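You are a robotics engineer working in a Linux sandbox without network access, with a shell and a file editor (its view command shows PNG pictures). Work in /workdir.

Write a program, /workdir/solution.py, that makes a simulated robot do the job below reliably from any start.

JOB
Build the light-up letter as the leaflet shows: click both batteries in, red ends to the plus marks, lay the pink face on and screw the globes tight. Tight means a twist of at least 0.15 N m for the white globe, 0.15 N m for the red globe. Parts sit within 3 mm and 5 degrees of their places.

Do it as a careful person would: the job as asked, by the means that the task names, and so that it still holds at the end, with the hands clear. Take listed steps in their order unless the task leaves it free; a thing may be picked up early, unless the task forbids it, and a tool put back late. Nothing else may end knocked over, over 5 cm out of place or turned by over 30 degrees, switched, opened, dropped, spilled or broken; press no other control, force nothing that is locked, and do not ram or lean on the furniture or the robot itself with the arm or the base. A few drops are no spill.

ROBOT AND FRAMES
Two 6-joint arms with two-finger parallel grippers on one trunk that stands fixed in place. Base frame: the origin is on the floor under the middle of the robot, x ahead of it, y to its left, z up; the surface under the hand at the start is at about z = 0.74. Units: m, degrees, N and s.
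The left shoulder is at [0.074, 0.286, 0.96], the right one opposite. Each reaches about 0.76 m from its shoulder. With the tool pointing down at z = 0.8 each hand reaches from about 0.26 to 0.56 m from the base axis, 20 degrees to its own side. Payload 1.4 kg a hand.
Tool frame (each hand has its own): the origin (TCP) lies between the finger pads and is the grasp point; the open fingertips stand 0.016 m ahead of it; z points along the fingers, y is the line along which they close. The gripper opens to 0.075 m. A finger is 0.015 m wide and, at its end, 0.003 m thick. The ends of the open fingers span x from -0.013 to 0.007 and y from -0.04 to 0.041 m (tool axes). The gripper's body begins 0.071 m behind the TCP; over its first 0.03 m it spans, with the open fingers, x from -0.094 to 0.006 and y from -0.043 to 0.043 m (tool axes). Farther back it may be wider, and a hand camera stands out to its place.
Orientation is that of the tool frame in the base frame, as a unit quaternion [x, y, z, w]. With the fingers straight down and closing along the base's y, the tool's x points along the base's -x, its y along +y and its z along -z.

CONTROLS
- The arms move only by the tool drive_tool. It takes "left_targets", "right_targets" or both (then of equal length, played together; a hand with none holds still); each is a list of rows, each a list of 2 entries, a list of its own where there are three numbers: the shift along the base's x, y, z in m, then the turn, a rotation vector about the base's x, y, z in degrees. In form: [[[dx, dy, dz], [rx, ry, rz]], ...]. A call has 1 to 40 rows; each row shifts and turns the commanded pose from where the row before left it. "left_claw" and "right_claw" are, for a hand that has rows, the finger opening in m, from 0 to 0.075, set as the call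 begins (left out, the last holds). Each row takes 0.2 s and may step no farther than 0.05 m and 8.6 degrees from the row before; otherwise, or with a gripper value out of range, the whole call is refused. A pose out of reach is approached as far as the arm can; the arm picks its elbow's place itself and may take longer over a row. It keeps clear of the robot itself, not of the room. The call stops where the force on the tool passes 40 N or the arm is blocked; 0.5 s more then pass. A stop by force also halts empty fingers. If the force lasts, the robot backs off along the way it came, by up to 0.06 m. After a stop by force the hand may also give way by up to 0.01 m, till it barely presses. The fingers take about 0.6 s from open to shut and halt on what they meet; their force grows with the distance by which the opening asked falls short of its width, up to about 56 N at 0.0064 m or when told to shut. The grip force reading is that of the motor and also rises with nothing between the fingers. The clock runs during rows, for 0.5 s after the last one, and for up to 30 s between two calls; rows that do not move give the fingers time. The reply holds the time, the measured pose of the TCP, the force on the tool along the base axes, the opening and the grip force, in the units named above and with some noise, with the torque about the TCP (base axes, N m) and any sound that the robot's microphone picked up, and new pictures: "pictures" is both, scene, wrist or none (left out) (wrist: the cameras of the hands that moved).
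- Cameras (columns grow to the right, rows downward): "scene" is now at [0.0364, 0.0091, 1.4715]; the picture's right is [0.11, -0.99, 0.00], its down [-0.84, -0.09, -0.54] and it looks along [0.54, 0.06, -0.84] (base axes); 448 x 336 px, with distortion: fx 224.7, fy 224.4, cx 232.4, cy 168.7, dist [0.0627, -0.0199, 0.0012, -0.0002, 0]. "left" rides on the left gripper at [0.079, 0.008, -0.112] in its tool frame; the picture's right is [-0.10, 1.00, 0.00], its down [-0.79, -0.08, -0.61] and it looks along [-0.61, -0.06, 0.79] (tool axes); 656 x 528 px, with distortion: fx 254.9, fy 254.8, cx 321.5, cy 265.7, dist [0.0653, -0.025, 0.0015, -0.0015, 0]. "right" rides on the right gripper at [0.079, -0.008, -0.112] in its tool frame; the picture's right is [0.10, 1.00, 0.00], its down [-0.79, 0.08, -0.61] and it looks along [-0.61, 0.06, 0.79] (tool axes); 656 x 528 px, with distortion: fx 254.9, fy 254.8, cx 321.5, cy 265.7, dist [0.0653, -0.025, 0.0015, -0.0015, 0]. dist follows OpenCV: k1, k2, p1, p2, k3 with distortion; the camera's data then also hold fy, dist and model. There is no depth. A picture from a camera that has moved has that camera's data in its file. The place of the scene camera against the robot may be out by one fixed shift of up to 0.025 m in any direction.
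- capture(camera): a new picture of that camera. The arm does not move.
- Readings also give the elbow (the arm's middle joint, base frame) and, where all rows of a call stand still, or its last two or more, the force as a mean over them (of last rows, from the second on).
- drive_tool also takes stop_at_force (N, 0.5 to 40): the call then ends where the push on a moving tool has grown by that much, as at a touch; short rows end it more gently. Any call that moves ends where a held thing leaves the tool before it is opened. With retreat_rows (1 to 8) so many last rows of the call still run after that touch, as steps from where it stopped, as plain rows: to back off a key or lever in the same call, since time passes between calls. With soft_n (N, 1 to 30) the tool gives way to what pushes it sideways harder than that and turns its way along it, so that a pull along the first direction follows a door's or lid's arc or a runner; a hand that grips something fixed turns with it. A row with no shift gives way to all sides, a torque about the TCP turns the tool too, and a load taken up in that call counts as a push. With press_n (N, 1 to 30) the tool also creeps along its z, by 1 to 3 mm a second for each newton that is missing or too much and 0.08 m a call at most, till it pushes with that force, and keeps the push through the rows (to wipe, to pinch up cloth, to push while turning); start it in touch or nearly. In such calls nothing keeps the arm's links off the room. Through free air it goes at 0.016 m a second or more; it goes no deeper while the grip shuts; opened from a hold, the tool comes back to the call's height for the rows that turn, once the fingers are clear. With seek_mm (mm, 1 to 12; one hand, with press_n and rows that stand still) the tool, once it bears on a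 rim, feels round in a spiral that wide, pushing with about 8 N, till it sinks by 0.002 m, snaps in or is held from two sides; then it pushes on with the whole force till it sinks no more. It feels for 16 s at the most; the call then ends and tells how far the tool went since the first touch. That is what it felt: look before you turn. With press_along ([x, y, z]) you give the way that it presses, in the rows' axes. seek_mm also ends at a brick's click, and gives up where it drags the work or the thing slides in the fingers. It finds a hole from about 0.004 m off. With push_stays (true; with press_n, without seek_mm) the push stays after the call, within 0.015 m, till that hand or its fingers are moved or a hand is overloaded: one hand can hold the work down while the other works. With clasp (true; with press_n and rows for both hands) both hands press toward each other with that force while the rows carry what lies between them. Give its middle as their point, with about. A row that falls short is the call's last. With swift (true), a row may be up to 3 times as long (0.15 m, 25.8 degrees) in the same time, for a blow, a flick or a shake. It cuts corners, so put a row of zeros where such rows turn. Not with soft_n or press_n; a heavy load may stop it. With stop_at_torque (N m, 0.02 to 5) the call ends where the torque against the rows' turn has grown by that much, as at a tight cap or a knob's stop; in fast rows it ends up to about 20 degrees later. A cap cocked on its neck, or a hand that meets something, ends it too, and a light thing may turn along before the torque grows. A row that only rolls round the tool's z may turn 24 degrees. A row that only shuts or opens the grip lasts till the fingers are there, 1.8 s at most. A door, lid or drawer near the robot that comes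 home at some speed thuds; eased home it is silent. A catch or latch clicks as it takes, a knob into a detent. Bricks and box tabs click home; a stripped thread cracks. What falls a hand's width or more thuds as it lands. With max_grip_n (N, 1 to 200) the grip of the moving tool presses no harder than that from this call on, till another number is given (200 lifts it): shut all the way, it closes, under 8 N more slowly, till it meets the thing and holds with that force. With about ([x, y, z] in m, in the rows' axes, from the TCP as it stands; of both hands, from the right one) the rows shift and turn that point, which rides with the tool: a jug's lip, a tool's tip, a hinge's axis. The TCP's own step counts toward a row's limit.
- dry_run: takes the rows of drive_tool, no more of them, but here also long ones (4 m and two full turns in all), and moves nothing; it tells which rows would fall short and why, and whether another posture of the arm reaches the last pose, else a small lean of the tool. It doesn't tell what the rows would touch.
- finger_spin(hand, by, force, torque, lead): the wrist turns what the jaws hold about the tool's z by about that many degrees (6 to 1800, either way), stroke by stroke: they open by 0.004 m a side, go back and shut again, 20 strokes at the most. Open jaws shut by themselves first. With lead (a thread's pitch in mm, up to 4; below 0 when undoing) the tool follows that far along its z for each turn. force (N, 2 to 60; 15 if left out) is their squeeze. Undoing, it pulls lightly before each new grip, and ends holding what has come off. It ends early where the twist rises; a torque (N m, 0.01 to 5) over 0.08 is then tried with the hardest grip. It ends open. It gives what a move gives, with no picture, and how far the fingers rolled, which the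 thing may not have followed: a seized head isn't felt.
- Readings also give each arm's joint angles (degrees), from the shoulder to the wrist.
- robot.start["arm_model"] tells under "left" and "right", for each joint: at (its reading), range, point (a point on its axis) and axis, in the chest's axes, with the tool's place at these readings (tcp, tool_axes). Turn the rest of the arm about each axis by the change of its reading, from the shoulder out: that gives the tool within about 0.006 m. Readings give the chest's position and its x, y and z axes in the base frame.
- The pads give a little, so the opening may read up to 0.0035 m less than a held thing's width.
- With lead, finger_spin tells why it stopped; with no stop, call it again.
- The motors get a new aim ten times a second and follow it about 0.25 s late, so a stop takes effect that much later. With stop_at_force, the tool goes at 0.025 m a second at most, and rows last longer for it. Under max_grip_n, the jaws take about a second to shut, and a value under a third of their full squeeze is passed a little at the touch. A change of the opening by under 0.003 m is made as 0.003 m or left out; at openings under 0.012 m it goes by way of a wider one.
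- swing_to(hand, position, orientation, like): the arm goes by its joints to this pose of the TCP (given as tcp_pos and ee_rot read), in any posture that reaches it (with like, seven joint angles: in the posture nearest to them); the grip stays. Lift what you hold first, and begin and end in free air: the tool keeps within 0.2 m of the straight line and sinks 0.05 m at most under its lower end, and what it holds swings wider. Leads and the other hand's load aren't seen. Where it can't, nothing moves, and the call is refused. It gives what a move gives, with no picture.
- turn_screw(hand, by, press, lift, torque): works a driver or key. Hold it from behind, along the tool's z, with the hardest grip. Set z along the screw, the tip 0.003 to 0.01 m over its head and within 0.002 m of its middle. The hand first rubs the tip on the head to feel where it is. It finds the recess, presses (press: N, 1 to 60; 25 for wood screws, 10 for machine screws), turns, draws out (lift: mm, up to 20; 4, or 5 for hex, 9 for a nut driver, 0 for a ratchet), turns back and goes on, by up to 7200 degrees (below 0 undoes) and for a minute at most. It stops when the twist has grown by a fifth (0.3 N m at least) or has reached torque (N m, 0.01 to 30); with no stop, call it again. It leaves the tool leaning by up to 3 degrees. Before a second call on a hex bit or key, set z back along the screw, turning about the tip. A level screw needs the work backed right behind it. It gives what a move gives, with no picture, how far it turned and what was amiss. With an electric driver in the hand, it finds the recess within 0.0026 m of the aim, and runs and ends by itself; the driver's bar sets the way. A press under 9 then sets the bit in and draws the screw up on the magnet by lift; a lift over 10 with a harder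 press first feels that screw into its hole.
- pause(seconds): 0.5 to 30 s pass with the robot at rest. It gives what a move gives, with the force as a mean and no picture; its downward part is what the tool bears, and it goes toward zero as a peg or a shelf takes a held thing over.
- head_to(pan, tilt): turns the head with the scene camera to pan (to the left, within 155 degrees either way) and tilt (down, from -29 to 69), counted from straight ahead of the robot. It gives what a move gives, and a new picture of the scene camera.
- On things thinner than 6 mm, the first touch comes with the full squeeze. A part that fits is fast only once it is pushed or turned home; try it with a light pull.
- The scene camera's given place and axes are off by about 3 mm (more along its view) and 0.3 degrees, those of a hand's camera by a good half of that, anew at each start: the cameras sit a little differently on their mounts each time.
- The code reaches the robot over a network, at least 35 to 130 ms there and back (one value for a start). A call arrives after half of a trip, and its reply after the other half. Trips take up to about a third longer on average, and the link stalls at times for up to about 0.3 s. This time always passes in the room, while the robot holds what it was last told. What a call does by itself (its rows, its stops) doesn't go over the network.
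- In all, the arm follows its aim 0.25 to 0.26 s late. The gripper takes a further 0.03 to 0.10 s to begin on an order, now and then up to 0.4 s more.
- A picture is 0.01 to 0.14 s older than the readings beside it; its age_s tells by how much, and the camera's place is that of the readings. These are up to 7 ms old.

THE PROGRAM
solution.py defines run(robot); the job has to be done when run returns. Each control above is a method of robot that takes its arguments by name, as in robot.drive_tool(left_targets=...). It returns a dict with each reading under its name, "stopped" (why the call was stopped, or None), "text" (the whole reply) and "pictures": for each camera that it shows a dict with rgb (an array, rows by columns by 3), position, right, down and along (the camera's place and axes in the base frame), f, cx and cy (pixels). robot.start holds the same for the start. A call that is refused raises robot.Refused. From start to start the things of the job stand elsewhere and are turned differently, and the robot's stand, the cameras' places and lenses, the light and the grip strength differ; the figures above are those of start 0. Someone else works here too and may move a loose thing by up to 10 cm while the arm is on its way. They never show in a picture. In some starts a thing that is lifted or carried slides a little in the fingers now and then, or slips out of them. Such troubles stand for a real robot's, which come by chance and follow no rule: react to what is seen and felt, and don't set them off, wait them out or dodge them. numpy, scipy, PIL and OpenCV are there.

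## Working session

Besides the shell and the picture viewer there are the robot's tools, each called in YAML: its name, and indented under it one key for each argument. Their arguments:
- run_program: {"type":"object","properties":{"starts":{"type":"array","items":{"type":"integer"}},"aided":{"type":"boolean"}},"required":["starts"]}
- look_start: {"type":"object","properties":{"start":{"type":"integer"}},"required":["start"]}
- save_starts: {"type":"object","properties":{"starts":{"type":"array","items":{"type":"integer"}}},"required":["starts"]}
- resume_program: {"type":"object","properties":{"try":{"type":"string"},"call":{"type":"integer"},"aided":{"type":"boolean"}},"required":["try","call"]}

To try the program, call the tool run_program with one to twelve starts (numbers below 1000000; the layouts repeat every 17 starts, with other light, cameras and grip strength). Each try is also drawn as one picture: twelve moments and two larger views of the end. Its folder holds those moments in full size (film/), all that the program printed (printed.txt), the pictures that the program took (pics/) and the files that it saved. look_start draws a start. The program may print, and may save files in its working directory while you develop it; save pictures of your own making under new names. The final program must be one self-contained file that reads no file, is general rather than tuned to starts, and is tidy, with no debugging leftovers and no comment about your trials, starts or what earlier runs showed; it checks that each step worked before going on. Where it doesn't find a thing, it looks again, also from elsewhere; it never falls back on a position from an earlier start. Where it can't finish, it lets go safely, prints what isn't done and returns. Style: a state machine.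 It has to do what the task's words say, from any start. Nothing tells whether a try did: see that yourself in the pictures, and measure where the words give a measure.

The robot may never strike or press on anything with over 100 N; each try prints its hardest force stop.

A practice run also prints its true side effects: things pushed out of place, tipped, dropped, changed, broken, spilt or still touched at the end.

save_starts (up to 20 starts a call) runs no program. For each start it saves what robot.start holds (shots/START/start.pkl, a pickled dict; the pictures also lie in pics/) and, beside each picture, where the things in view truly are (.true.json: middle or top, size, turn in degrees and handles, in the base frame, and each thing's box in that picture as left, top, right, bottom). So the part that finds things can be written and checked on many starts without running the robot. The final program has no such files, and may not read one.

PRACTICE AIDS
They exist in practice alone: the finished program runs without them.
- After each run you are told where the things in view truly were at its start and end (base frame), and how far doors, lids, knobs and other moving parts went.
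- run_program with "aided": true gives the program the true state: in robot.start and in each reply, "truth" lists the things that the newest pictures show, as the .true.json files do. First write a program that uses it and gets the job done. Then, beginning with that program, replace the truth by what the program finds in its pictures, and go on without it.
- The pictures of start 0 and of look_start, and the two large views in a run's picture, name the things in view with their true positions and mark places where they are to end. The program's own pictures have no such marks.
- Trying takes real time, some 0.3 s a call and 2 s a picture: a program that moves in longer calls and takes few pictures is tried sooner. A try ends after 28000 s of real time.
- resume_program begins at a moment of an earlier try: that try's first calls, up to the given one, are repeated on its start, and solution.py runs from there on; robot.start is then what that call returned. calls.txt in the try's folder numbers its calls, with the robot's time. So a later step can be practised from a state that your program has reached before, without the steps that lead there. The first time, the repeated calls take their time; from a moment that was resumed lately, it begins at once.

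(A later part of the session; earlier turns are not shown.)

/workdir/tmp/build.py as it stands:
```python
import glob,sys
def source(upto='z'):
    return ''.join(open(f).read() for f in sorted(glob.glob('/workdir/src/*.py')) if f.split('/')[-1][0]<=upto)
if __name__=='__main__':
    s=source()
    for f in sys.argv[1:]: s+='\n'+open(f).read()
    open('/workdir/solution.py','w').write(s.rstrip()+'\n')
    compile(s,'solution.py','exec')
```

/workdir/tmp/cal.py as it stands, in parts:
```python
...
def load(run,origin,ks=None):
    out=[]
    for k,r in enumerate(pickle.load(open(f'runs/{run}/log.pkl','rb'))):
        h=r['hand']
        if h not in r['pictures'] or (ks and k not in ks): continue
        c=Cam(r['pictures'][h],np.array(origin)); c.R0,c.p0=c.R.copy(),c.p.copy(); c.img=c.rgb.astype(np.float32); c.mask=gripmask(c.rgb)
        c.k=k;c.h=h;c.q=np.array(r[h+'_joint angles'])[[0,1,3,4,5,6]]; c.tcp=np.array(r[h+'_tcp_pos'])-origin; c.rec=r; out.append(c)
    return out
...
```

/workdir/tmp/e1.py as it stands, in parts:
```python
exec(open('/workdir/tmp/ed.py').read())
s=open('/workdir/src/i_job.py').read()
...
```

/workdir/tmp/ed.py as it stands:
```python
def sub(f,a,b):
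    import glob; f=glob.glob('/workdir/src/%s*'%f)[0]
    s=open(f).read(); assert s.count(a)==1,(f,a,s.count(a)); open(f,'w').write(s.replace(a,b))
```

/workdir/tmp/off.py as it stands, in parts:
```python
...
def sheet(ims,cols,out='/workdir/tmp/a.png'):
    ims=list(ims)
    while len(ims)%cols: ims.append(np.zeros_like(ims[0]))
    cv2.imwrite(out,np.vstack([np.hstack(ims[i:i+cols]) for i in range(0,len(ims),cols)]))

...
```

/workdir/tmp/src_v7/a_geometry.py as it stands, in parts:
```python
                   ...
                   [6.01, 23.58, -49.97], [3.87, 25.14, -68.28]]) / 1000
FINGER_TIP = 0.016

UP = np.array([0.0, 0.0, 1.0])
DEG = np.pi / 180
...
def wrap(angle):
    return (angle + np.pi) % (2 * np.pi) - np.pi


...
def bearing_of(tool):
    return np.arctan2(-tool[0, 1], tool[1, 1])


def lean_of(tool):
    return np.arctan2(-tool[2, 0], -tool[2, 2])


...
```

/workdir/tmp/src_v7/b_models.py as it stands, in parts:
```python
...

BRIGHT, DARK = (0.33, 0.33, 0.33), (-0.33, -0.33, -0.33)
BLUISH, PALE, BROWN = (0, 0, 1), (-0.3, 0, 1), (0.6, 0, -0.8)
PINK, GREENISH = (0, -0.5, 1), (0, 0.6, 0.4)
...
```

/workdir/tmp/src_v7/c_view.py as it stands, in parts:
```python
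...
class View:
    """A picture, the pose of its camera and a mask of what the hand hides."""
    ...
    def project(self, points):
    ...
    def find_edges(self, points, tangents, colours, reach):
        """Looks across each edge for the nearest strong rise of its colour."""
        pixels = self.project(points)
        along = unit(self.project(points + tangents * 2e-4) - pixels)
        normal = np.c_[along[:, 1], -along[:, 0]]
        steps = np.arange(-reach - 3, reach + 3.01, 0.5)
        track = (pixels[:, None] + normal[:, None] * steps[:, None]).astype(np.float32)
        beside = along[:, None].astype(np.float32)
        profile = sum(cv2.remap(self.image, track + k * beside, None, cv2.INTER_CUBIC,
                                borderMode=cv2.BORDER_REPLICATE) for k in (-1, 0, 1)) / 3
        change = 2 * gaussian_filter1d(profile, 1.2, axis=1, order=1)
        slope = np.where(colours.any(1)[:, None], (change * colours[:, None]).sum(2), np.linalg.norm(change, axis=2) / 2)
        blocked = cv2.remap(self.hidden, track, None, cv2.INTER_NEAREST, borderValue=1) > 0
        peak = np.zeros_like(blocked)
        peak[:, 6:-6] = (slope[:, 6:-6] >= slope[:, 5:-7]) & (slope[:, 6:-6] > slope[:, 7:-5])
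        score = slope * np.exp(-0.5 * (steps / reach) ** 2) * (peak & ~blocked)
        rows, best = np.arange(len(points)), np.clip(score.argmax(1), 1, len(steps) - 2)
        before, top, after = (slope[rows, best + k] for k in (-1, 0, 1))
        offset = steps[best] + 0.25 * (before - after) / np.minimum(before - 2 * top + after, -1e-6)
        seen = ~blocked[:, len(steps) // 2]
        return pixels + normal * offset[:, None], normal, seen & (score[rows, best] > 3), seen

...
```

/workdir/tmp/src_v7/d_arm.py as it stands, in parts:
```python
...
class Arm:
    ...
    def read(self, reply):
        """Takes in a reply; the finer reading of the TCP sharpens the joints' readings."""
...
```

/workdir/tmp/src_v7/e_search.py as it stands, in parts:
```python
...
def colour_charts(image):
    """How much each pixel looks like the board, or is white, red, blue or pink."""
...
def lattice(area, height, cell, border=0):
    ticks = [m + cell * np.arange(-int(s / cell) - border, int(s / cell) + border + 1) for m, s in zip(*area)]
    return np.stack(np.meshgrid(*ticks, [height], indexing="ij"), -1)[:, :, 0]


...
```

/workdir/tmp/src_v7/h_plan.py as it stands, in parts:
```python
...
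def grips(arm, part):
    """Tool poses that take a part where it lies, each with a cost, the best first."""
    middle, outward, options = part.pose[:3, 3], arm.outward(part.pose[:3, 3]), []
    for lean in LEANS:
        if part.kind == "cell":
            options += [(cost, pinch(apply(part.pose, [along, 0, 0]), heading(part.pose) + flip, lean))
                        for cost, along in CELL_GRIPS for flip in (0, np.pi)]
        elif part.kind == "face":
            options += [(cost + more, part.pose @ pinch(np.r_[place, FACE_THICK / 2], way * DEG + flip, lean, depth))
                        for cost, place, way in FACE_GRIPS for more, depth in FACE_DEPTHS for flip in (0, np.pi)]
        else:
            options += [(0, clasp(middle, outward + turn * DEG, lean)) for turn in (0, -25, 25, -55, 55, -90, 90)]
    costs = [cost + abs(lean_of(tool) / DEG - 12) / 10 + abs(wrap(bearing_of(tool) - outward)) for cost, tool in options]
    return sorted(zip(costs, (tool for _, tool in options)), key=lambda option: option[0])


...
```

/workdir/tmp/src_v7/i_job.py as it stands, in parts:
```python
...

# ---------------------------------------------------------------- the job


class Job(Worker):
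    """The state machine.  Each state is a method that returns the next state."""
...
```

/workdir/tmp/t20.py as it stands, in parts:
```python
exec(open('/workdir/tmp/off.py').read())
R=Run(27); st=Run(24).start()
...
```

```bash
cd /workdir && cat > tmp/tidy.py <<'EOF'
exec(open('/workdir/tmp/ed.py').read())
sub('a_', "FINGER_TIP = 0.016\n", "")
sub('b_', "BRIGHT, DARK = (0.33, 0.33, 0.33), (-0.33, -0.33, -0.33)\n", "DARK = (-0.33, -0.33, -0.33)\n")
sub('c_', "        slope = np.where(colours.any(1)[:, None], (change * colours[:, None]).sum(2), np.linalg.norm(change, axis=2) / 2)\n",
 "        slope = np.where(colours.any(1)[:, None], (change * colours[:, None]).sum(2),\n                         np.linalg.norm(change, axis=2) / 2)\n")
sub('h_', "    costs = [cost + abs(lean_of(tool) / DEG - 12) / 10 + abs(wrap(bearing_of(tool) - outward)) for cost, tool in options]\n",
 "    costs = [cost + abs(lean_of(tool) / DEG - 12) / 10 + abs(wrap(bearing_of(tool) - outward))\n             for cost, tool in options]\n")
sub('i_', "# ---------------------------------------------------------------- the job\n\n\nclass Job", "# ---------------------------------------------------------------- the job\n\nclass Job")
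EOF
python3 tmp/tidy.py; tail -c 200 src/h_plan.py | cat -A | tail -5; head -3 src/i_job.py | cat -A; grep -n "FINGER_TIP\|BRIGHT" tmp/*.py | head
```

```text
), raised(tool, 0.002)):$
                    options.append((strain(arm, tool, 0.04) + 3 * lean + (arm is not self.arm), arm, tool))$
        return cheapest(options, "a part cannot be pressed down")$
$
$
$
# ---------------------------------------------------------------- skills$
tmp/tidy.py:2:sub('a_', "FINGER_TIP = 0.016\n", "")
tmp/tidy.py:3:sub('b_', "BRIGHT, DARK = (0.33, 0.33, 0.33), (-0.33, -0.33, -0.33)\n", "DARK = (-0.33, -0.33, -0.33)\n")
```

```bash
cd /workdir && python3 - <<'EOF'
s=open('src/i_job.py').read()
print(repr(s[:20]))
h=open('src/h_plan.py').read()
open('src/h_plan.py','w').write(h.rstrip('\n')+'\n')
open('src/i_job.py','w').write('\n\n'+s.lstrip('\n'))
EOF
python3 tmp/build.py && python3 tmp/lint.py; grep -n -B3 -A2 "^# -------" solution.py | head -120; md5sum solution.py; cp solution.py tmp/final_candidate_1.py
```

```text
'\n\n# ----------------'
1823 lines; long: []
section spacing 16
13-from scipy.optimize import linear_sum_assignment
14-from scipy.spatial.transform import Rotation
15-
16:# ---------------------------------------------------------------- the kit
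17-
18-BOARD = (-0.0977, 0.2011, 0.3797)          # near edge, far edge, half width
--
44-DEG = np.pi / 180
45-
46-
47:# ---------------------------------------------------------------- geometry
48-
49-def rot(vector):
--
126-    return axes @ np.diag(sigmas ** -2.0) @ axes.T
127-
128-
129:# ---------------------------------------------------------------- edge models
130-# An edge model is an array of rows: point, tangent, colour.  Seen from the
131-# camera, the picture's share of that colour rises to the left of the tangent.
--
272-    return tinted(np.vstack(parts), DARK)
273-
274-
275:# ---------------------------------------------------------------- pictures
276-
277-class Match:
--
387-        return Match(pose, information[:6, :6], int((np.abs(miss) < 1).sum()), int(seen.sum()))
388-
389-
390:# ---------------------------------------------------------------- arms
391-
392-JOINTS = [0, 1, 3, 4, 5, 6]                                   # the third reading is a dummy
--
540-        self.limits[2, 0] = 2 * np.arccos(np.cos(LEAST_ELBOW / 2) - droop / 2)
541-
542-
543:# ---------------------------------------------------------------- searching
544-
545-TABLE_HEIGHT = 0.74
--
669-    return int(np.sign(redness[0] - redness[1])) if abs(redness[0] - redness[1]) > 0.12 else 0
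670-
671-
672:# ---------------------------------------------------------------- moving
673-
674-ROW_TURN = 8.5 * DEG
--
832-        self.drive(arm, [arm.joints] * 2)
833-
834-
835:# ---------------------------------------------------------------- the bench
836-
837-KINDS = ("cell", "face", "white", "red")                      # in the leaflet's order
--
1131-        return [seat for seat in seats_of(kind) if seat not in taken]
1132-
1133-
1134:# ---------------------------------------------------------------- planning
1135-
1136-LEANS = np.array([0, 10, 20, 30, 38, 45]) * DEG
--
1346-        return cheapest(options, "a part cannot be pressed down")
1347-
1348-
1349:# ---------------------------------------------------------------- skills
1350-
1351-# Views over the left half of the board, mirrored for the right: place, turn and lean of the hand.
--
1466-        return outward + wrap(bearing_of(arm.tool()) - outward)
1467-
1468-
1469:# ---------------------------------------------------------------- the job
1470-
1471-class Job(Worker):
2138faf961cfdd7b8d38131e559eebde  solution.py
```

run_program:
  starts: [170,171,172,173,174,175,176,177,178,179,180,181]

```text
start 170: the program ran to its end; ended at 804 s after 377 calls; force stops 0; side effects: none; picture: runs/045_start170/film.png
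truly, at the start (base frame, m): marquee letter face middle [0.496, 0.265, 0.763], turned 0.0 degrees; battery middle [0.412, -0.155, 0.76], turned 0.0 degrees; battery middle [0.412, -0.21, 0.76], turned 0.0 degrees; white globe middle [0.512, -0.155, 0.768], turned -90.0 degrees; red globe middle [0.512, -0.295, 0.768], turned -90.0 degrees; white globe middle [0.512, -0.225, 0.768], turned -90.0 degrees; red globe middle [0.582, -0.19, 0.768], turned -90.0 degrees; white globe middle [0.582, -0.26, 0.768], turned -90.0 degrees; marquee letter shell middle [0.496, 0.01, 0.773], turned 0.0 degrees; marquee letter work board middle [0.497, 0.01, 0.75], turned -90.0 degrees
truly, at the end (base frame, m): marquee letter face middle [0.497, 0.009, 0.779], turned -1.0 degrees; white globe middle [0.444, -0.041, 0.803], turned -78.0 degrees; red globe middle [0.393, 0.011, 0.803], turned -52.0 degrees; white globe middle [0.604, -0.043, 0.803], turned -83.0 degrees; red globe middle [0.524, -0.042, 0.803], turned -77.0 degrees; white globe middle [0.446, 0.063, 0.803], turned -53.0 degrees; lanyard peg middle [0.48, 0.727, 0.772], turned -90.0 degrees
Done.

start 171: the program ran to its end; ended at 905 s after 427 calls; force stops 0; side effects: none; picture: runs/045_start171/film.png
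truly, at the start (base frame, m): marquee letter face middle [0.546, 0.215, 0.763], turned 0.0 degrees; battery middle [0.462, -0.205, 0.76], turned 0.0 degrees; battery middle [0.462, -0.26, 0.76], turned 0.0 degrees; white globe middle [0.562, -0.205, 0.768], turned -90.0 degrees; red globe middle [0.562, -0.345, 0.768], turned -90.0 degrees; white globe middle [0.562, -0.275, 0.768], turned -90.0 degrees; red globe middle [0.632, -0.24, 0.768], turned -90.0 degrees; white globe middle [0.632, -0.31, 0.768], turned -90.0 degrees; marquee letter shell middle [0.546, -0.04, 0.773], turned 0.0 degrees; marquee letter work board middle [0.547, -0.04, 0.75], turned -90.0 degrees
truly, at the end (base frame, m): marquee letter face middle [0.547, -0.041, 0.779], turned -1.0 degrees; white globe middle [0.496, 0.013, 0.803], turned -71.0 degrees; red globe middle [0.443, -0.039, 0.803], turned -54.0 degrees; white globe middle [0.495, -0.091, 0.803], turned -68.0 degrees; red globe middle [0.575, -0.092, 0.803], turned -83.0 degrees; white globe middle [0.654, -0.093, 0.803], turned -119.0 degrees; marquee letter shell middle [0.546, -0.04, 0.773], turned -1.0 degrees
Done.

start 172: the program ran to its end; ended at 882 s after 403 calls; force stops 0; side effects: none; picture: runs/045_start172/film.png
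truly, at the start (base frame, m): marquee letter face middle [0.496, 0.365, 0.763], turned 0.0 degrees; battery middle [0.412, -0.055, 0.76], turned 0.0 degrees; battery middle [0.412, -0.11, 0.76], turned 0.0 degrees; white globe middle [0.512, -0.055, 0.768], turned -90.0 degrees; red globe middle [0.512, -0.195, 0.768], turned -90.0 degrees; white globe middle [0.512, -0.125, 0.768], turned -90.0 degrees; red globe middle [0.582, -0.09, 0.768], turned -90.0 degrees; white globe middle [0.582, -0.16, 0.768], turned -90.0 degrees; marquee letter shell middle [0.496, 0.11, 0.773], turned 0.0 degrees; marquee letter work board middle [0.497, 0.11, 0.75], turned -90.0 degrees
truly, at the end (base frame, m): marquee letter face middle [0.497, 0.111, 0.779], turned -1.0 degrees; white globe middle [0.446, 0.163, 0.803], turned -75.0 degrees; red globe middle [0.394, 0.112, 0.803], turned -57.0 degrees; white globe middle [0.605, 0.057, 0.803], turned -74.0 degrees; red globe middle [0.525, 0.058, 0.803], turned -78.0 degrees; white globe middle [0.445, 0.059, 0.803], turned -65.0 degrees; marquee letter work board middle [0.497, 0.11, 0.75], turned -90.0 degrees; marquee letter shell middle [0.497, 0.111, 0.773], turned -1.0 degrees
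Done.

start 173: the program ran to its end; ended at 766 s after 349 calls; force stops 0; side effects: none; picture: runs/045_start173/film.png
truly, at the start (base frame, m): marquee letter face middle [0.446, 0.215, 0.763], turned 0.0 degrees; battery middle [0.362, -0.205, 0.76], turned 0.0 degrees; battery middle [0.362, -0.26, 0.76], turned 0.0 degrees; white globe middle [0.462, -0.205, 0.768], turned -90.0 degrees; red globe middle [0.462, -0.345, 0.768], turned -90.0 degrees; white globe middle [0.462, -0.275, 0.768], turned -90.0 degrees; red globe middle [0.532, -0.24, 0.768], turned -90.0 degrees; white globe middle [0.532, -0.31, 0.768], turned -90.0 degrees; marquee letter shell middle [0.446, -0.04, 0.773], turned 0.0 degrees; marquee letter work board middle [0.447, -0.04, 0.75], turned -90.0 degrees
truly, at the end (base frame, m): marquee letter face middle [0.447, -0.04, 0.779], turned -1.0 degrees; white globe middle [0.394, -0.091, 0.803], turned -74.0 degrees; red globe middle [0.474, -0.092, 0.803], turned -58.0 degrees; white globe middle [0.396, 0.013, 0.803], turned -53.0 degrees; red globe middle [0.343, -0.039, 0.803], turned -63.0 degrees; white globe middle [0.554, -0.093, 0.803], turned -70.0 degrees; lanyard peg middle [0.43, 0.677, 0.772], turned -90.0 degrees; lanyard peg middle [0.48, 0.677, 0.772], turned -90.0 degrees; drying block middle [0.455, 0.702, 0.748], turned -90.0 degrees; marquee letter shell middle [0.446, -0.04, 0.773], turned -1.0 degrees; marquee letter work board middle [0.447, -0.04, 0.75], turned -90.0 degrees
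Done.

start 174: the program ran to its end; ended at 835 s after 395 calls; force stops 0; side effects: none; picture: runs/045_start174/film.png
truly, at the start (base frame, m): marquee letter face middle [0.496, 0.265, 0.763], turned 0.0 degrees; battery middle [0.412, -0.155, 0.76], turned 0.0 degrees; battery middle [0.412, -0.21, 0.76], turned 0.0 degrees; white globe middle [0.512, -0.155, 0.768], turned -90.0 degrees; red globe middle [0.512, -0.295, 0.768], turned -90.0 degrees; white globe middle [0.512, -0.225, 0.768], turned -90.0 degrees; red globe middle [0.582, -0.19, 0.768], turned -90.0 degrees; white globe middle [0.582, -0.26, 0.768], turned -90.0 degrees; marquee letter shell middle [0.496, 0.01, 0.773], turned 0.0 degrees; marquee letter work board middle [0.497, 0.01, 0.75], turned -90.0 degrees
truly, at the end (base frame, m): marquee letter face middle [0.497, 0.01, 0.779], turned 0.0 degrees; white globe middle [0.446, 0.063, 0.803], turned -68.0 degrees; red globe middle [0.393, 0.011, 0.803], turned -53.0 degrees; white globe middle [0.445, -0.041, 0.803], turned -66.0 degrees; red globe middle [0.525, -0.042, 0.803], turned -80.0 degrees; white globe middle [0.605, -0.043, 0.803], turned -74.0 degrees; lanyard peg middle [0.48, 0.727, 0.772], turned -90.0 degrees
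Done.

start 175: the program ran to its end; ended at 800 s after 373 calls; force stops 0; side effects: none; picture: runs/045_start175/film.png
truly, at the start (base frame, m): marquee letter face middle [0.446, 0.315, 0.763], turned 0.0 degrees; battery middle [0.362, -0.105, 0.76], turned 0.0 degrees; battery middle [0.362, -0.16, 0.76], turned 0.0 degrees; white globe middle [0.462, -0.105, 0.768], turned -90.0 degrees; red globe middle [0.462, -0.245, 0.768], turned -90.0 degrees; white globe middle [0.462, -0.175, 0.768], turned -90.0 degrees; red globe middle [0.532, -0.14, 0.768], turned -90.0 degrees; white globe middle [0.532, -0.21, 0.768], turned -90.0 degrees; marquee letter shell middle [0.446, 0.06, 0.773], turned 0.0 degrees; marquee letter work board middle [0.447, 0.06, 0.75], turned -90.0 degrees
truly, at the end (base frame, m): marquee letter face middle [0.447, 0.06, 0.779], turned 0.0 degrees; white globe middle [0.396, 0.113, 0.803], turned -68.0 degrees; red globe middle [0.344, 0.062, 0.803], turned -52.0 degrees; white globe middle [0.395, 0.009, 0.803], turned -66.0 degrees; red globe middle [0.475, 0.008, 0.803], turned -76.0 degrees; white globe middle [0.555, 0.007, 0.803], turned -81.0 degrees; marquee letter work board middle [0.447, 0.06, 0.75], turned -90.0 degrees; marquee letter shell middle [0.447, 0.06, 0.773], turned -1.0 degrees; lanyard peg middle [0.43, 0.777, 0.772], turned -90.0 degrees
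Done.

start 176: the program ran to its end; ended at 852 s after 391 calls; force stops 0; side effects: none; picture: runs/045_start176/film.png
truly, at the start (base frame, m): marquee letter face middle [0.446, 0.315, 0.763], turned 0.0 degrees; battery middle [0.362, -0.105, 0.76], turned 0.0 degrees; battery middle [0.362, -0.16, 0.76], turned 0.0 degrees; white globe middle [0.462, -0.105, 0.768], turned -90.0 degrees; red globe middle [0.462, -0.245, 0.768], turned -90.0 degrees; white globe middle [0.462, -0.175, 0.768], turned -90.0 degrees; red globe middle [0.532, -0.14, 0.768], turned -90.0 degrees; white globe middle [0.532, -0.21, 0.768], turned -90.0 degrees; marquee letter shell middle [0.446, 0.06, 0.773], turned 0.0 degrees; marquee letter work board middle [0.447, 0.06, 0.75], turned -90.0 degrees
truly, at the end (base frame, m): marquee letter face middle [0.445, 0.061, 0.779], turned -1.0 degrees; white globe middle [0.554, 0.007, 0.803], turned -87.0 degrees; red globe middle [0.342, 0.062, 0.803], turned -52.0 degrees; white globe middle [0.395, 0.113, 0.803], turned -60.0 degrees; red globe middle [0.474, 0.008, 0.803], turned -75.0 degrees; white globe middle [0.394, 0.009, 0.803], turned -63.0 degrees; marquee letter work board middle [0.447, 0.06, 0.75], turned -90.0 degrees; lanyard peg middle [0.43, 0.777, 0.772], turned -90.0 degrees; marquee letter shell middle [0.446, 0.061, 0.773], turned -1.0 degrees; lanyard peg middle [0.48, 0.777, 0.772], turned -90.0 degrees
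Done.

start 177: the program ran to its end; ended at 878 s after 385 calls; force stops 0; side effects: none; picture: runs/045_start177/film.png
truly, at the start (base frame, m): marquee letter face middle [0.496, 0.415, 0.763], turned 0.0 degrees; battery middle [0.412, -0.005, 0.76], turned 0.0 degrees; battery middle [0.412, -0.06, 0.76], turned 0.0 degrees; white globe middle [0.512, -0.005, 0.768], turned -90.0 degrees; red globe middle [0.512, -0.145, 0.768], turned -90.0 degrees; white globe middle [0.512, -0.075, 0.768], turned -90.0 degrees; red globe middle [0.582, -0.04, 0.768], turned -90.0 degrees; white globe middle [0.582, -0.11, 0.768], turned -90.0 degrees; marquee letter shell middle [0.496, 0.16, 0.773], turned 0.0 degrees; marquee letter work board middle [0.497, 0.16, 0.75], turned -90.0 degrees
truly, at the end (base frame, m): marquee letter face middle [0.496, 0.161, 0.779], turned -1.0 degrees; white globe middle [0.446, 0.213, 0.803], turned -71.0 degrees; red globe middle [0.524, 0.108, 0.803], turned -77.0 degrees; white globe middle [0.604, 0.107, 0.803], turned -82.0 degrees; red globe middle [0.393, 0.162, 0.803], turned -67.0 degrees; white globe middle [0.444, 0.109, 0.803], turned -65.0 degrees; marquee letter work board middle [0.497, 0.16, 0.75], turned -90.0 degrees; marquee letter shell middle [0.496, 0.161, 0.773], turned -1.0 degrees
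Done.

start 178: the program ran to its end; ended at 878 s after 394 calls; force stops 0; side effects: none; picture: runs/045_start178/film.png
truly, at the start (base frame, m): marquee letter face middle [0.496, 0.315, 0.763], turned 0.0 degrees; battery middle [0.412, -0.105, 0.76], turned 0.0 degrees; battery middle [0.412, -0.16, 0.76], turned 0.0 degrees; white globe middle [0.512, -0.105, 0.768], turned -90.0 degrees; red globe middle [0.512, -0.245, 0.768], turned -90.0 degrees; white globe middle [0.512, -0.175, 0.768], turned -90.0 degrees; red globe middle [0.582, -0.14, 0.768], turned -90.0 degrees; white globe middle [0.582, -0.21, 0.768], turned -90.0 degrees; marquee letter shell middle [0.496, 0.06, 0.773], turned 0.0 degrees; marquee letter work board middle [0.497, 0.06, 0.75], turned -90.0 degrees
truly, at the end (base frame, m): marquee letter face middle [0.496, 0.061, 0.779], turned 0.0 degrees; white globe middle [0.605, 0.008, 0.803], turned -93.0 degrees; red globe middle [0.393, 0.062, 0.803], turned -57.0 degrees; white globe middle [0.445, 0.009, 0.803], turned -69.0 degrees; red globe middle [0.525, 0.008, 0.803], turned -86.0 degrees; white globe middle [0.446, 0.113, 0.803], turned -56.0 degrees; marquee letter work board middle [0.497, 0.06, 0.75], turned -90.0 degrees; marquee letter shell middle [0.496, 0.061, 0.773], turned 0.0 degrees; lanyard peg middle [0.48, 0.777, 0.772], turned -90.0 degrees
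Done.

start 179: the program ran to its end; ended at 797 s after 357 calls; force stops 0; side effects: none; picture: runs/045_start179/film.png
truly, at the start (base frame, m): marquee letter face middle [0.446, 0.265, 0.763], turned 0.0 degrees; battery middle [0.362, -0.155, 0.76], turned 0.0 degrees; battery middle [0.362, -0.21, 0.76], turned 0.0 degrees; white globe middle [0.462, -0.155, 0.768], turned -90.0 degrees; red globe middle [0.462, -0.295, 0.768], turned -90.0 degrees; white globe middle [0.462, -0.225, 0.768], turned -90.0 degrees; red globe middle [0.532, -0.19, 0.768], turned -90.0 degrees; white globe middle [0.532, -0.26, 0.768], turned -90.0 degrees; marquee letter shell middle [0.446, 0.01, 0.773], turned 0.0 degrees; marquee letter work board middle [0.447, 0.01, 0.75], turned -90.0 degrees
truly, at the end (base frame, m): marquee letter face middle [0.447, 0.01, 0.779], turned -1.0 degrees; white globe middle [0.555, -0.043, 0.803], turned -91.0 degrees; red globe middle [0.475, -0.042, 0.803], turned -61.0 degrees; white globe middle [0.395, -0.041, 0.803], turned -67.0 degrees; red globe middle [0.343, 0.011, 0.803], turned -59.0 degrees; white globe middle [0.396, 0.063, 0.803], turned -49.0 degrees; lanyard peg middle [0.43, 0.727, 0.772], turned -90.0 degrees; drying block middle [0.455, 0.752, 0.748], turned -90.0 degrees; marquee letter shell middle [0.447, 0.01, 0.773], turned -1.0 degrees
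Done.

start 180: the program ran to its end; ended at 785 s after 368 calls; force stops 0; side effects: none; picture: runs/045_start180/film.png
truly, at the start (base frame, m): marquee letter face middle [0.396, 0.315, 0.763], turned 0.0 degrees; battery middle [0.312, -0.105, 0.76], turned 0.0 degrees; battery middle [0.312, -0.16, 0.76], turned 0.0 degrees; white globe middle [0.412, -0.105, 0.768], turned -90.0 degrees; red globe middle [0.412, -0.245, 0.768], turned -90.0 degrees; white globe middle [0.412, -0.175, 0.768], turned -90.0 degrees; red globe middle [0.482, -0.14, 0.768], turned -90.0 degrees; white globe middle [0.482, -0.21, 0.768], turned -90.0 degrees; marquee letter shell middle [0.396, 0.06, 0.773], turned 0.0 degrees; marquee letter work board middle [0.397, 0.06, 0.75], turned -90.0 degrees
truly, at the end (base frame, m): marquee letter face middle [0.396, 0.061, 0.779], turned -1.0 degrees; white globe middle [0.505, 0.008, 0.803], turned -78.0 degrees; red globe middle [0.294, 0.062, 0.803], turned -47.0 degrees; white globe middle [0.345, 0.009, 0.803], turned -67.0 degrees; red globe middle [0.425, 0.008, 0.803], turned -75.0 degrees; white globe middle [0.346, 0.113, 0.803], turned -52.0 degrees; marquee letter work board middle [0.397, 0.06, 0.75], turned -90.0 degrees; marquee letter shell middle [0.397, 0.061, 0.773], turned -1.0 degrees; lanyard peg middle [0.38, 0.777, 0.772], turned -90.0 degrees; lanyard peg middle [0.43, 0.777, 0.772], turned -90.0 degrees
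Setback: the arm was stopped: stopped in row 4 (left hand): the held thing left the tool; the commanded pose is now the measured one
Done.

start 181: the program ran to its end; ended at 793 s after 376 calls; force stops 0; side effects: none; picture: runs/045_start181/film.png
truly, at the start (base frame, m): marquee letter face middle [0.346, 0.265, 0.763], turned 0.0 degrees; battery middle [0.262, -0.155, 0.76], turned 0.0 degrees; battery middle [0.262, -0.21, 0.76], turned 0.0 degrees; white globe middle [0.362, -0.155, 0.768], turned -90.0 degrees; red globe middle [0.362, -0.295, 0.768], turned -90.0 degrees; white globe middle [0.362, -0.225, 0.768], turned -90.0 degrees; red globe middle [0.432, -0.19, 0.768], turned -90.0 degrees; white globe middle [0.432, -0.26, 0.768], turned -90.0 degrees; marquee letter shell middle [0.346, 0.01, 0.773], turned 0.0 degrees; marquee letter work board middle [0.347, 0.01, 0.75], turned -90.0 degrees; marquee letter leaflet middle [0.679, 0.08, 0.873], turned -80.0 degrees
truly, at the end (base frame, m): marquee letter face middle [0.347, 0.011, 0.779], turned -1.0 degrees; white globe middle [0.454, -0.043, 0.803], turned -86.0 degrees; red globe middle [0.243, 0.012, 0.803], turned -44.0 degrees; white globe middle [0.296, 0.063, 0.803], turned -51.0 degrees; red globe middle [0.375, -0.042, 0.803], turned -73.0 degrees; white globe middle [0.295, -0.041, 0.803], turned -53.0 degrees; lanyard peg middle [0.33, 0.727, 0.772], turned -90.0 degrees; drying block middle [0.355, 0.752, 0.748], turned -90.0 degrees; marquee letter shell middle [0.346, 0.01, 0.773], turned -1.0 degrees
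Setback: the globe did not meet the thread
Done.
```

View /workdir/runs/045_start181/film.png

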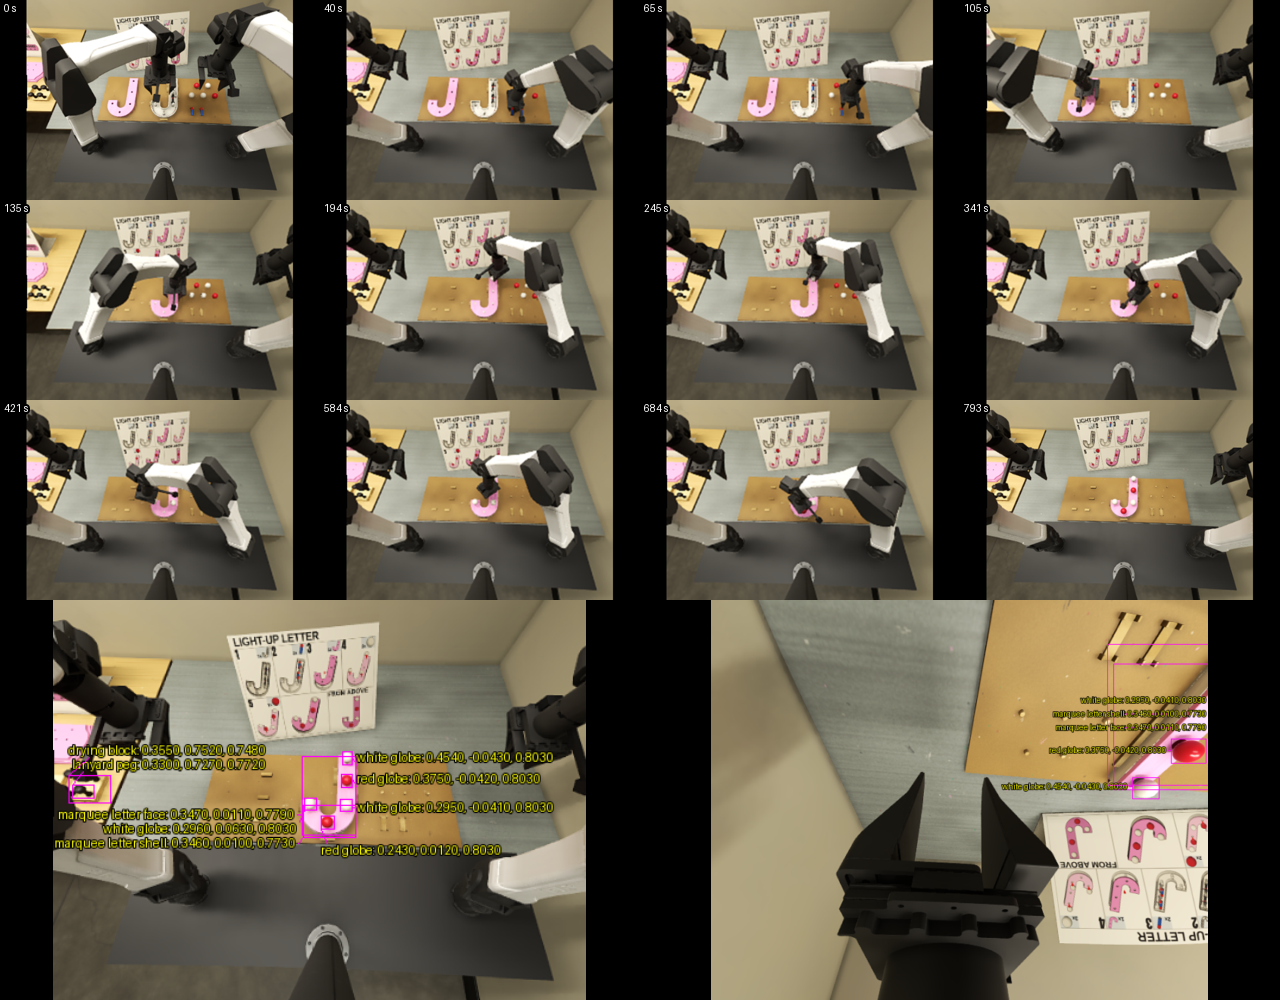

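```bash
cd /workdir; ls runs/045_start181 runs/045_start181/film; ls runs/045_start181/pics | wc -l; head -20 runs/045_start181/calls.txt | cut -c1-250; cat runs/045_start181/printed.txt
```

```text
runs/045_start181:
calls.txt
film
film.png
pics
printed.txt
solution.py

runs/045_start181/film:
00_0s.png
01_40s.png
02_65s.png
03_105s.png
04_135s.png
05_194s.png
06_245s.png
07_341s.png
08_421s.png
09_584s.png
10_684s.png
11_793s.png
116
1 2.5 s drive_tool
2 4.5 s drive_tool
3 5.2 s drive_tool
4 8.2 s drive_tool
5 9.0 s drive_tool
6 12.2 s drive_tool
7 12.9 s drive_tool
8 17.0 s drive_tool
9 19.4 s drive_tool
10 20.2 s drive_tool
11 23.2 s drive_tool
12 24.0 s drive_tool
13 27.1 s drive_tool
14 27.9 s drive_tool
15 30.4 s drive_tool
16 31.2 s drive_tool
17 34.9 s drive_tool
18 37.4 s drive_tool
19 38.1 s drive_tool
20 40.2 s drive_tool
Setback: the globe did not meet the thread
Done.
```

```bash
cd /workdir && ls runs/045_start181/pics | tr '\n' ' '; echo; ls runs/045_start180/pics | grep png | tr '\n' ' '; echo; cat runs/045_start181/pics/$(ls runs/045_start181/pics | grep json | sed -n 5p); cat tmp/off.py | head -40
```

```text
000_left.json 000_left.png 000_right.json 000_right.png 000_scene.json 000_scene.png 003_left.json 003_left.png 006_left.json 006_left.png 009_left.json 009_left.png 013_right.json 013_right.png 015_right.json 015_right.png 018_right.json 018_right.png 020_right.json 020_right.png 024_right.json 024_right.png 033_right.json 033_right.png 037_right.json 037_right.png 043_right.json 043_right.png 047_right.json 047_right.png 049_right.json 049_right.png 058_right.json 058_right.png 062_right.json 062_right.png 068_right.json 068_right.png 072_left.json 072_left.png 075_left.json 075_left.png 083_left.json 083_left.png 088_left.json 088_left.png 091_left.json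 091_left.png 097_left.json 097_left.png 101_right.json 101_right.png 103_right.json 103_right.png 111_right.json 111_right.png 114_right.json 114_right.png 116_right.json 116_right.png 161_right.json 161_right.png 164_right.json 164_right.png 167_right.json 167_right.png 175_right.json 175_right.png 177_right.json 177_right.png 179_right.json 179_right.png 227_right.json 227_right.png 230_right.json 230_right.png 235_right.json 235_right.png 242_right.json 242_right.png 247_right.json 247_right.png 249_right.json 249_right.png 289_right.json 289_right.png 292_right.json 292_right.png 296_right.json 296_right.png 303_right.json 303_right.png 305_right.json 305_right.png 308_right.json 308_right.png 312_right.json 312_right.png 315_right.json 315_right.png 317_right.json 317_right.png 358_right.json 358_right.png 361_right.json 361_right.png 363_right.json 363_right.png 370_right.json 370_right.png 372_right.json 372_right.png 374_right.json 374_right.png 426_right.json 426_right.png 
000_left.png 000_right.png 000_scene.png 003_left.png 006_left.png 008_left.png 012_right.png 015_right.png 017_right.png 020_right.png 022_right.png 031_right.png 034_right.png 040_right.png 044_right.png 047_right.png 055_right.png 058_right.png 064_right.png 068_left.png 071_left.png 081_left.png 084_left.png 086_left.png 089_left.png 097_left.png 101_left.png 103_left.png 109_left.png 113_left.png 116_left.png 124_left.png 127_left.png 129_left.png 182_left.png 186_right.png 189_right.png 197_right.png 200_right.png 202_right.png 245_right.png 248_right.png 250_right.png 258_right.png 261_right.png 263_right.png 304_right.png 307_right.png 309_right.png 317_right.png 319_right.png 321_right.png 361_right.png 364_right.png 367_right.png 374_right.png 376_right.png 379_right.png 418_right.png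 
{"position": [0.3231, 0.1559, 0.9509], "right": [0.9976, -0.0085, 0.0678], "down": [-0.0641, -0.4559, 0.8877], "along": [0.0234, -0.8899, -0.4554], "f": 254.9, "cx": 321.5, "cy": 265.7, "fy": 254.8, "dist": [0.0653, -0.025, 0.0015, -0.0015, 0], "model": "radial", "age_s": 0.031}import sys,pickle,time,json; sys.path.insert(0,'/workdir/tmp')
from build import source
exec(source()); np.set_printoptions(precision=4,suppress=True,linewidth=200)
def mm(v): return np.round(np.asarray(v)*1e3,1)
def dg(v): return np.round(np.asarray(v)/DEG,1)
def show(g): return '%s mm %s deg'%(mm(g[:3]),dg(g[3:]))
class Fake:
    def __init__(s,start): s.start=start
def nominal(b):
    b.plus_ends=[1,1]
    b.parts=[Part('face',pose_of([0,.255,.010]))]+[Part('cell',pose_of([-.033,y,.011])) for y in(-.165,-.22)]+[Part(k,pose_of([x,y,.021])) for k,x,y in(('white',.067,-.165),('white',.067,-.235),('white',.137,-.27),('red',.067,-.305),('red',.137,-.2))]
def draw(view,items,scale=3,box=None):
    im=cv2.resize(view.image[...,::-1].astype(np.uint8),None,fx=scale,fy=scale,interpolation=cv2.INTER_CUBIC)
    for pts,col in items:
        for p in (view.project(pts)+.5)*scale-.5:
            if np.all(np.abs(p)<5000): cv2.circle(im,(int(round(p[0]*8)),int(round(p[1]*8))),8,col,-1,cv2.LINE_AA,3)
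    return im
def around(view,im,pt,w,h,scale=3):
    c=(view.project(np.array([pt]))[0]+.5)*scale
    return cv2.getRectSubPix(im,(w,h),(float(c[0]),float(c[1])))[::-1,::-1].copy()
def sheet(ims,cols,out='/workdir/tmp/a.png'):
    ims=list(ims)
    while len(ims)%cols: ims.append(np.zeros_like(ims[0]))
    cv2.imwrite(out,np.vstack([np.hstack(ims[i:i+cols]) for i in range(0,len(ims),cols)]))

import glob
def run_dir(n): return glob.glob('/workdir/runs/%03d_*'%n)[0] if type(n) is int else '/workdir/runs/%03d_start%s'%(int(n.split('_')[0]),n.split('_')[1])
class Run:
    def __init__(s,n):
        s.dir=run_dir(n); s.log=pickle.load(open(s.dir+'/log.pkl','rb')); s.views={v['n']:v for v in pickle.load(open(s.dir+'/views.pkl','rb'))}
        s.off=min(s.views)-min(k for _,_,r,k in s.log[1:] if r['pictures'] and 'scene' not in r['pictures']) if s.views else 0
        s.calls={k:(name,kw,r) for name,kw,r,k in s.log}
    def pic(s,n,side):
        p=dict(s.calls[n][2]['pictures'][side]); p['rgb']=cv2.imdecode(p['rgb'],1); return p
    def start(s):
        st=dict(s.log[0][2]); st['pictures']={c:s.pic(0,c) for c in st['pictures']}; return st
    def view(s,n):
        d=s.views[n]; v=View(s.pic(n,d['side'])); v.pose=d['pose']; v.hide_hand(d['tool'],d['width']); v.tool=d['tool']; v.placed=d['placed']; v.d=d; return v
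    def bench(s,n):
        b=Job.__new__(Job); d=s.views[n]; b.plus_ends=d['plus']; b.parts=[]; b.plan=None
```

```bash
cd /workdir && cat > tmp/batt.py <<'EOF'
import sys,glob,json,re
exec(open('/workdir/tmp/off.py').read().split('import glob')[0])
run=sys.argv[1]
# shell middle x,y per start, given as args start:x:y
ims=[]
for a in sys.argv[2:]:
    st,x,y=a.split(':'); x=float(x); y=float(y)
    d='/workdir/runs/%s_start%s'%(run,st)
    kit=np.array([x-0.0515,y,0.749])
    files=sorted(f for f in glob.glob(d+'/pics/*.png') if 'scene' not in f)
    # crops of the holders in every picture, rectified by the camera's read pose
    crops=[]
    for f in files:
        j=json.load(open(f[:-4]+'.json')); j['rgb']=cv2.imread(f)[...,::-1]
        v=View(j)
        g=lattice(((kit[0]+0.08,kit[1]-0.052),(0.11,0.05)),kit[2]+0.012,0.0006)
        px=v.project(g).astype(np.float32)
        im=cv2.remap(v.image,px,None,cv2.INTER_CUBIC).clip(0,255).astype(np.uint8)[::-1,::-1]
        ch=colour_charts(im.astype(np.float32))
        dist=np.linalg.norm(v.eye-(kit+[0.08,-0.052,0]))
        crops.append((f,im,ch['blue'].sum(),ch['pink'].sum(),ch['red'].sum(),ch['white'].sum(),dist))
    empty=max((c for c in crops[2:9] if c[2]<300),key=lambda c:c[5]/c[6])
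    early=[c for c in crops[8:26] if c[3]<3000]
    full=max(early,key=lambda c:min(c[2],1800)+min(c[4],900)+c[5]/50)
    pair=np.hstack([empty[1],full[1]])[...,::-1].copy()
    cv2.putText(pair,st+' '+empty[0].split('/')[-1][:3]+' '+full[0].split('/')[-1][:3],(4,16),0,.55,(0,255,255),2)
    ims.append(pair)
sheet(ims,4)
EOF
python3 tmp/batt.py 045 170:0.496:0.01 171:0.546:-0.04 172:0.496:0.11 173:0.446:-0.04 174:0.496:0.01 175:0.446:0.06 176:0.446:0.06 177:0.496:0.16 178:0.496:0.06 179:0.446:0.01 180:0.396:0.06 181:0.346:0.01
```

```text
(no output)
```

View /workdir/tmp/a.png

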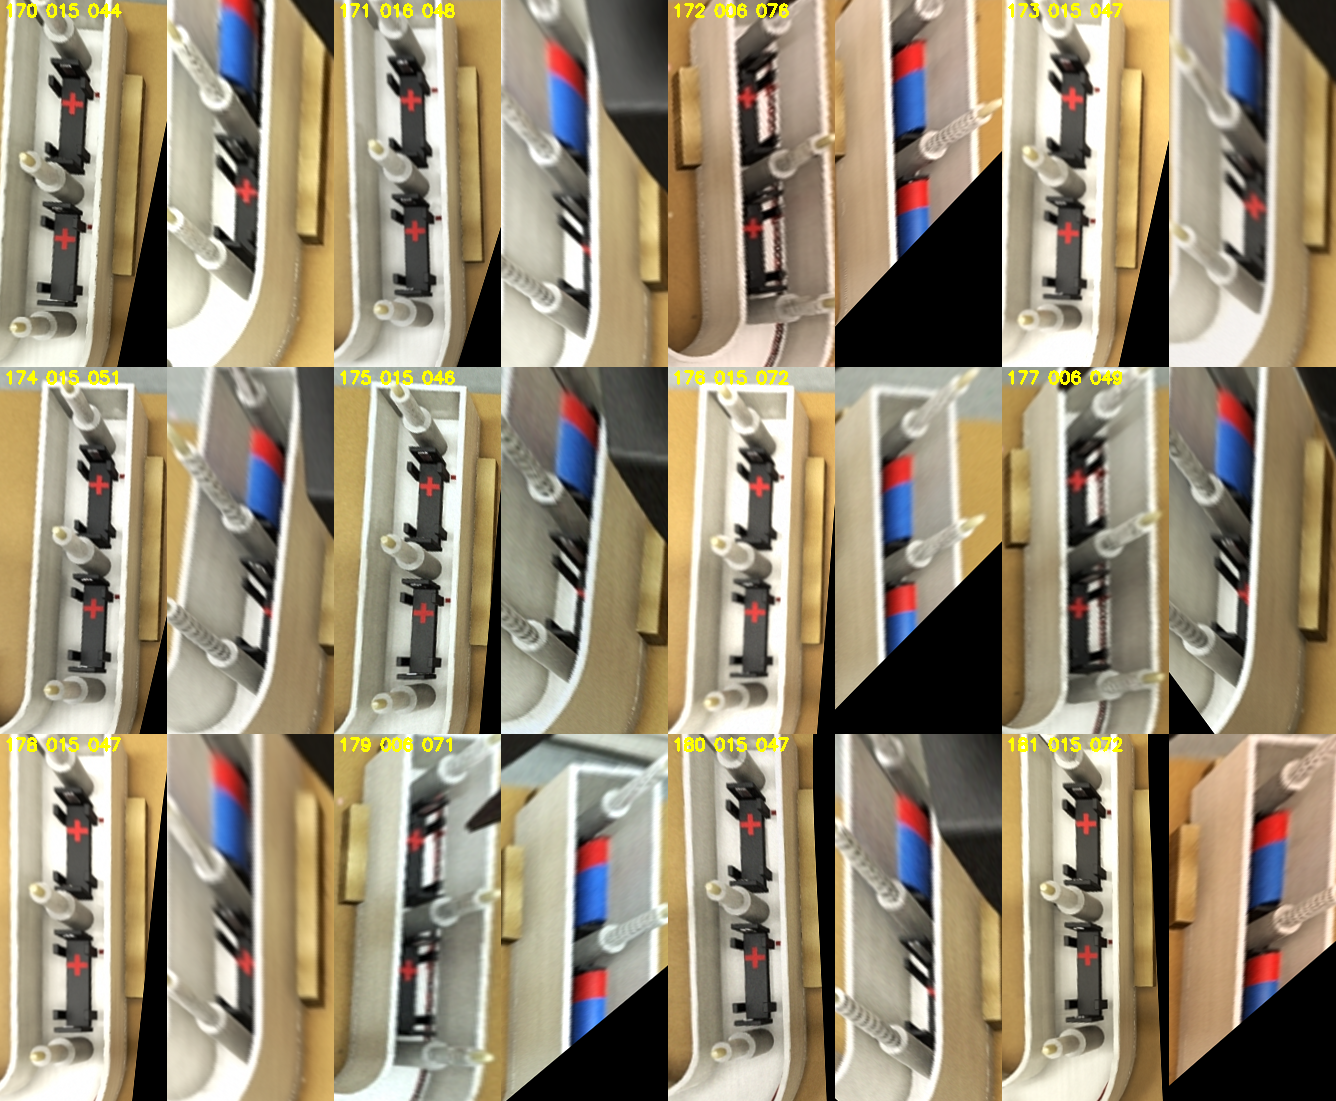

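```bash
cd /workdir && python3 - <<'EOF'
s=open('tmp/batt.py').read()
s=s.replace("ch['white'].sum(),dist))","ch['white'].sum(),dist,min(ch['blue'][:183].sum(),ch['blue'][200:].sum())))")
s=s.replace("full=max(early,key=lambda c:min(c[2],1800)+min(c[4],900)+c[5]/50)","full=max(early[5:],key=lambda c:c[7])")
s=s.replace("crops[8:26] if c[3]<3000","crops[8:30] if c[3]<5000")
open('tmp/batt.py','w').write(s)
EOF
python3 tmp/batt.py 045 170:0.496:0.01 171:0.546:-0.04 172:0.496:0.11 173:0.446:-0.04 174:0.496:0.01 175:0.446:0.06 176:0.446:0.06 177:0.496:0.16 178:0.496:0.06 179:0.446:0.01 180:0.396:0.06 181:0.346:0.01
```

```text
(no output)
```

View /workdir/tmp/a.png

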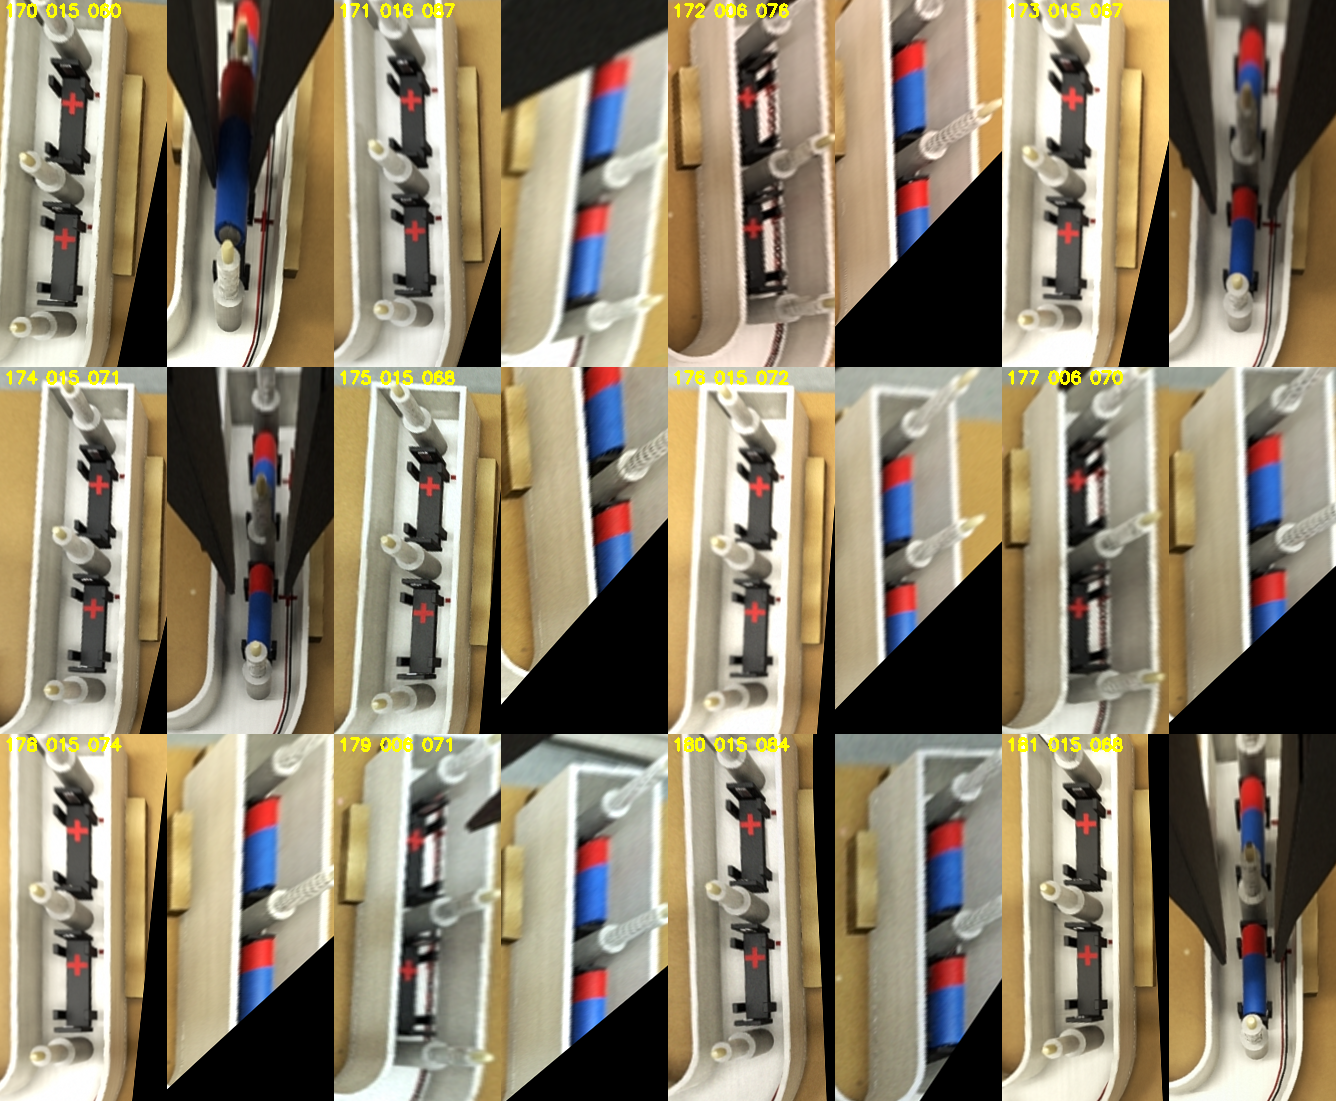

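```bash
cd /workdir && ls runs/045_start170/pics | grep png | sed -n 16,22p | tr '\n' ' '; python3 - <<'EOF'
import cv2,numpy as np,glob
def im(st,n):
    f=glob.glob('/workdir/runs/045_start%d/pics/%03d_*.png'%(st,n))[0]
    i=cv2.resize(cv2.imread(f)[::-1,::-1],None,fx=.55,fy=.55,interpolation=cv2.INTER_AREA)
    cv2.putText(i,'%d %d'%(st,n),(4,18),0,.6,(0,255,255),2); return i
f=sorted(glob.glob('/workdir/runs/045_start170/pics/06*_right.png'))[-1]
rows=[[im(170,int(f.split('/')[-1][:3])),im(180,81),im(180,84),im(180,86)],[im(180,89),im(180,97),im(180,103),im(180,109)],[im(181,305),im(181,308),im(181,312),im(181,317)]]
cv2.imwrite('/workdir/tmp/a.png',np.vstack([np.hstack(r) for r in rows]))
EOF
```

```text
046_right.png 055_right.png 060_right.png 067_right.png 071_left.png 074_left.png 082_left.png 
```

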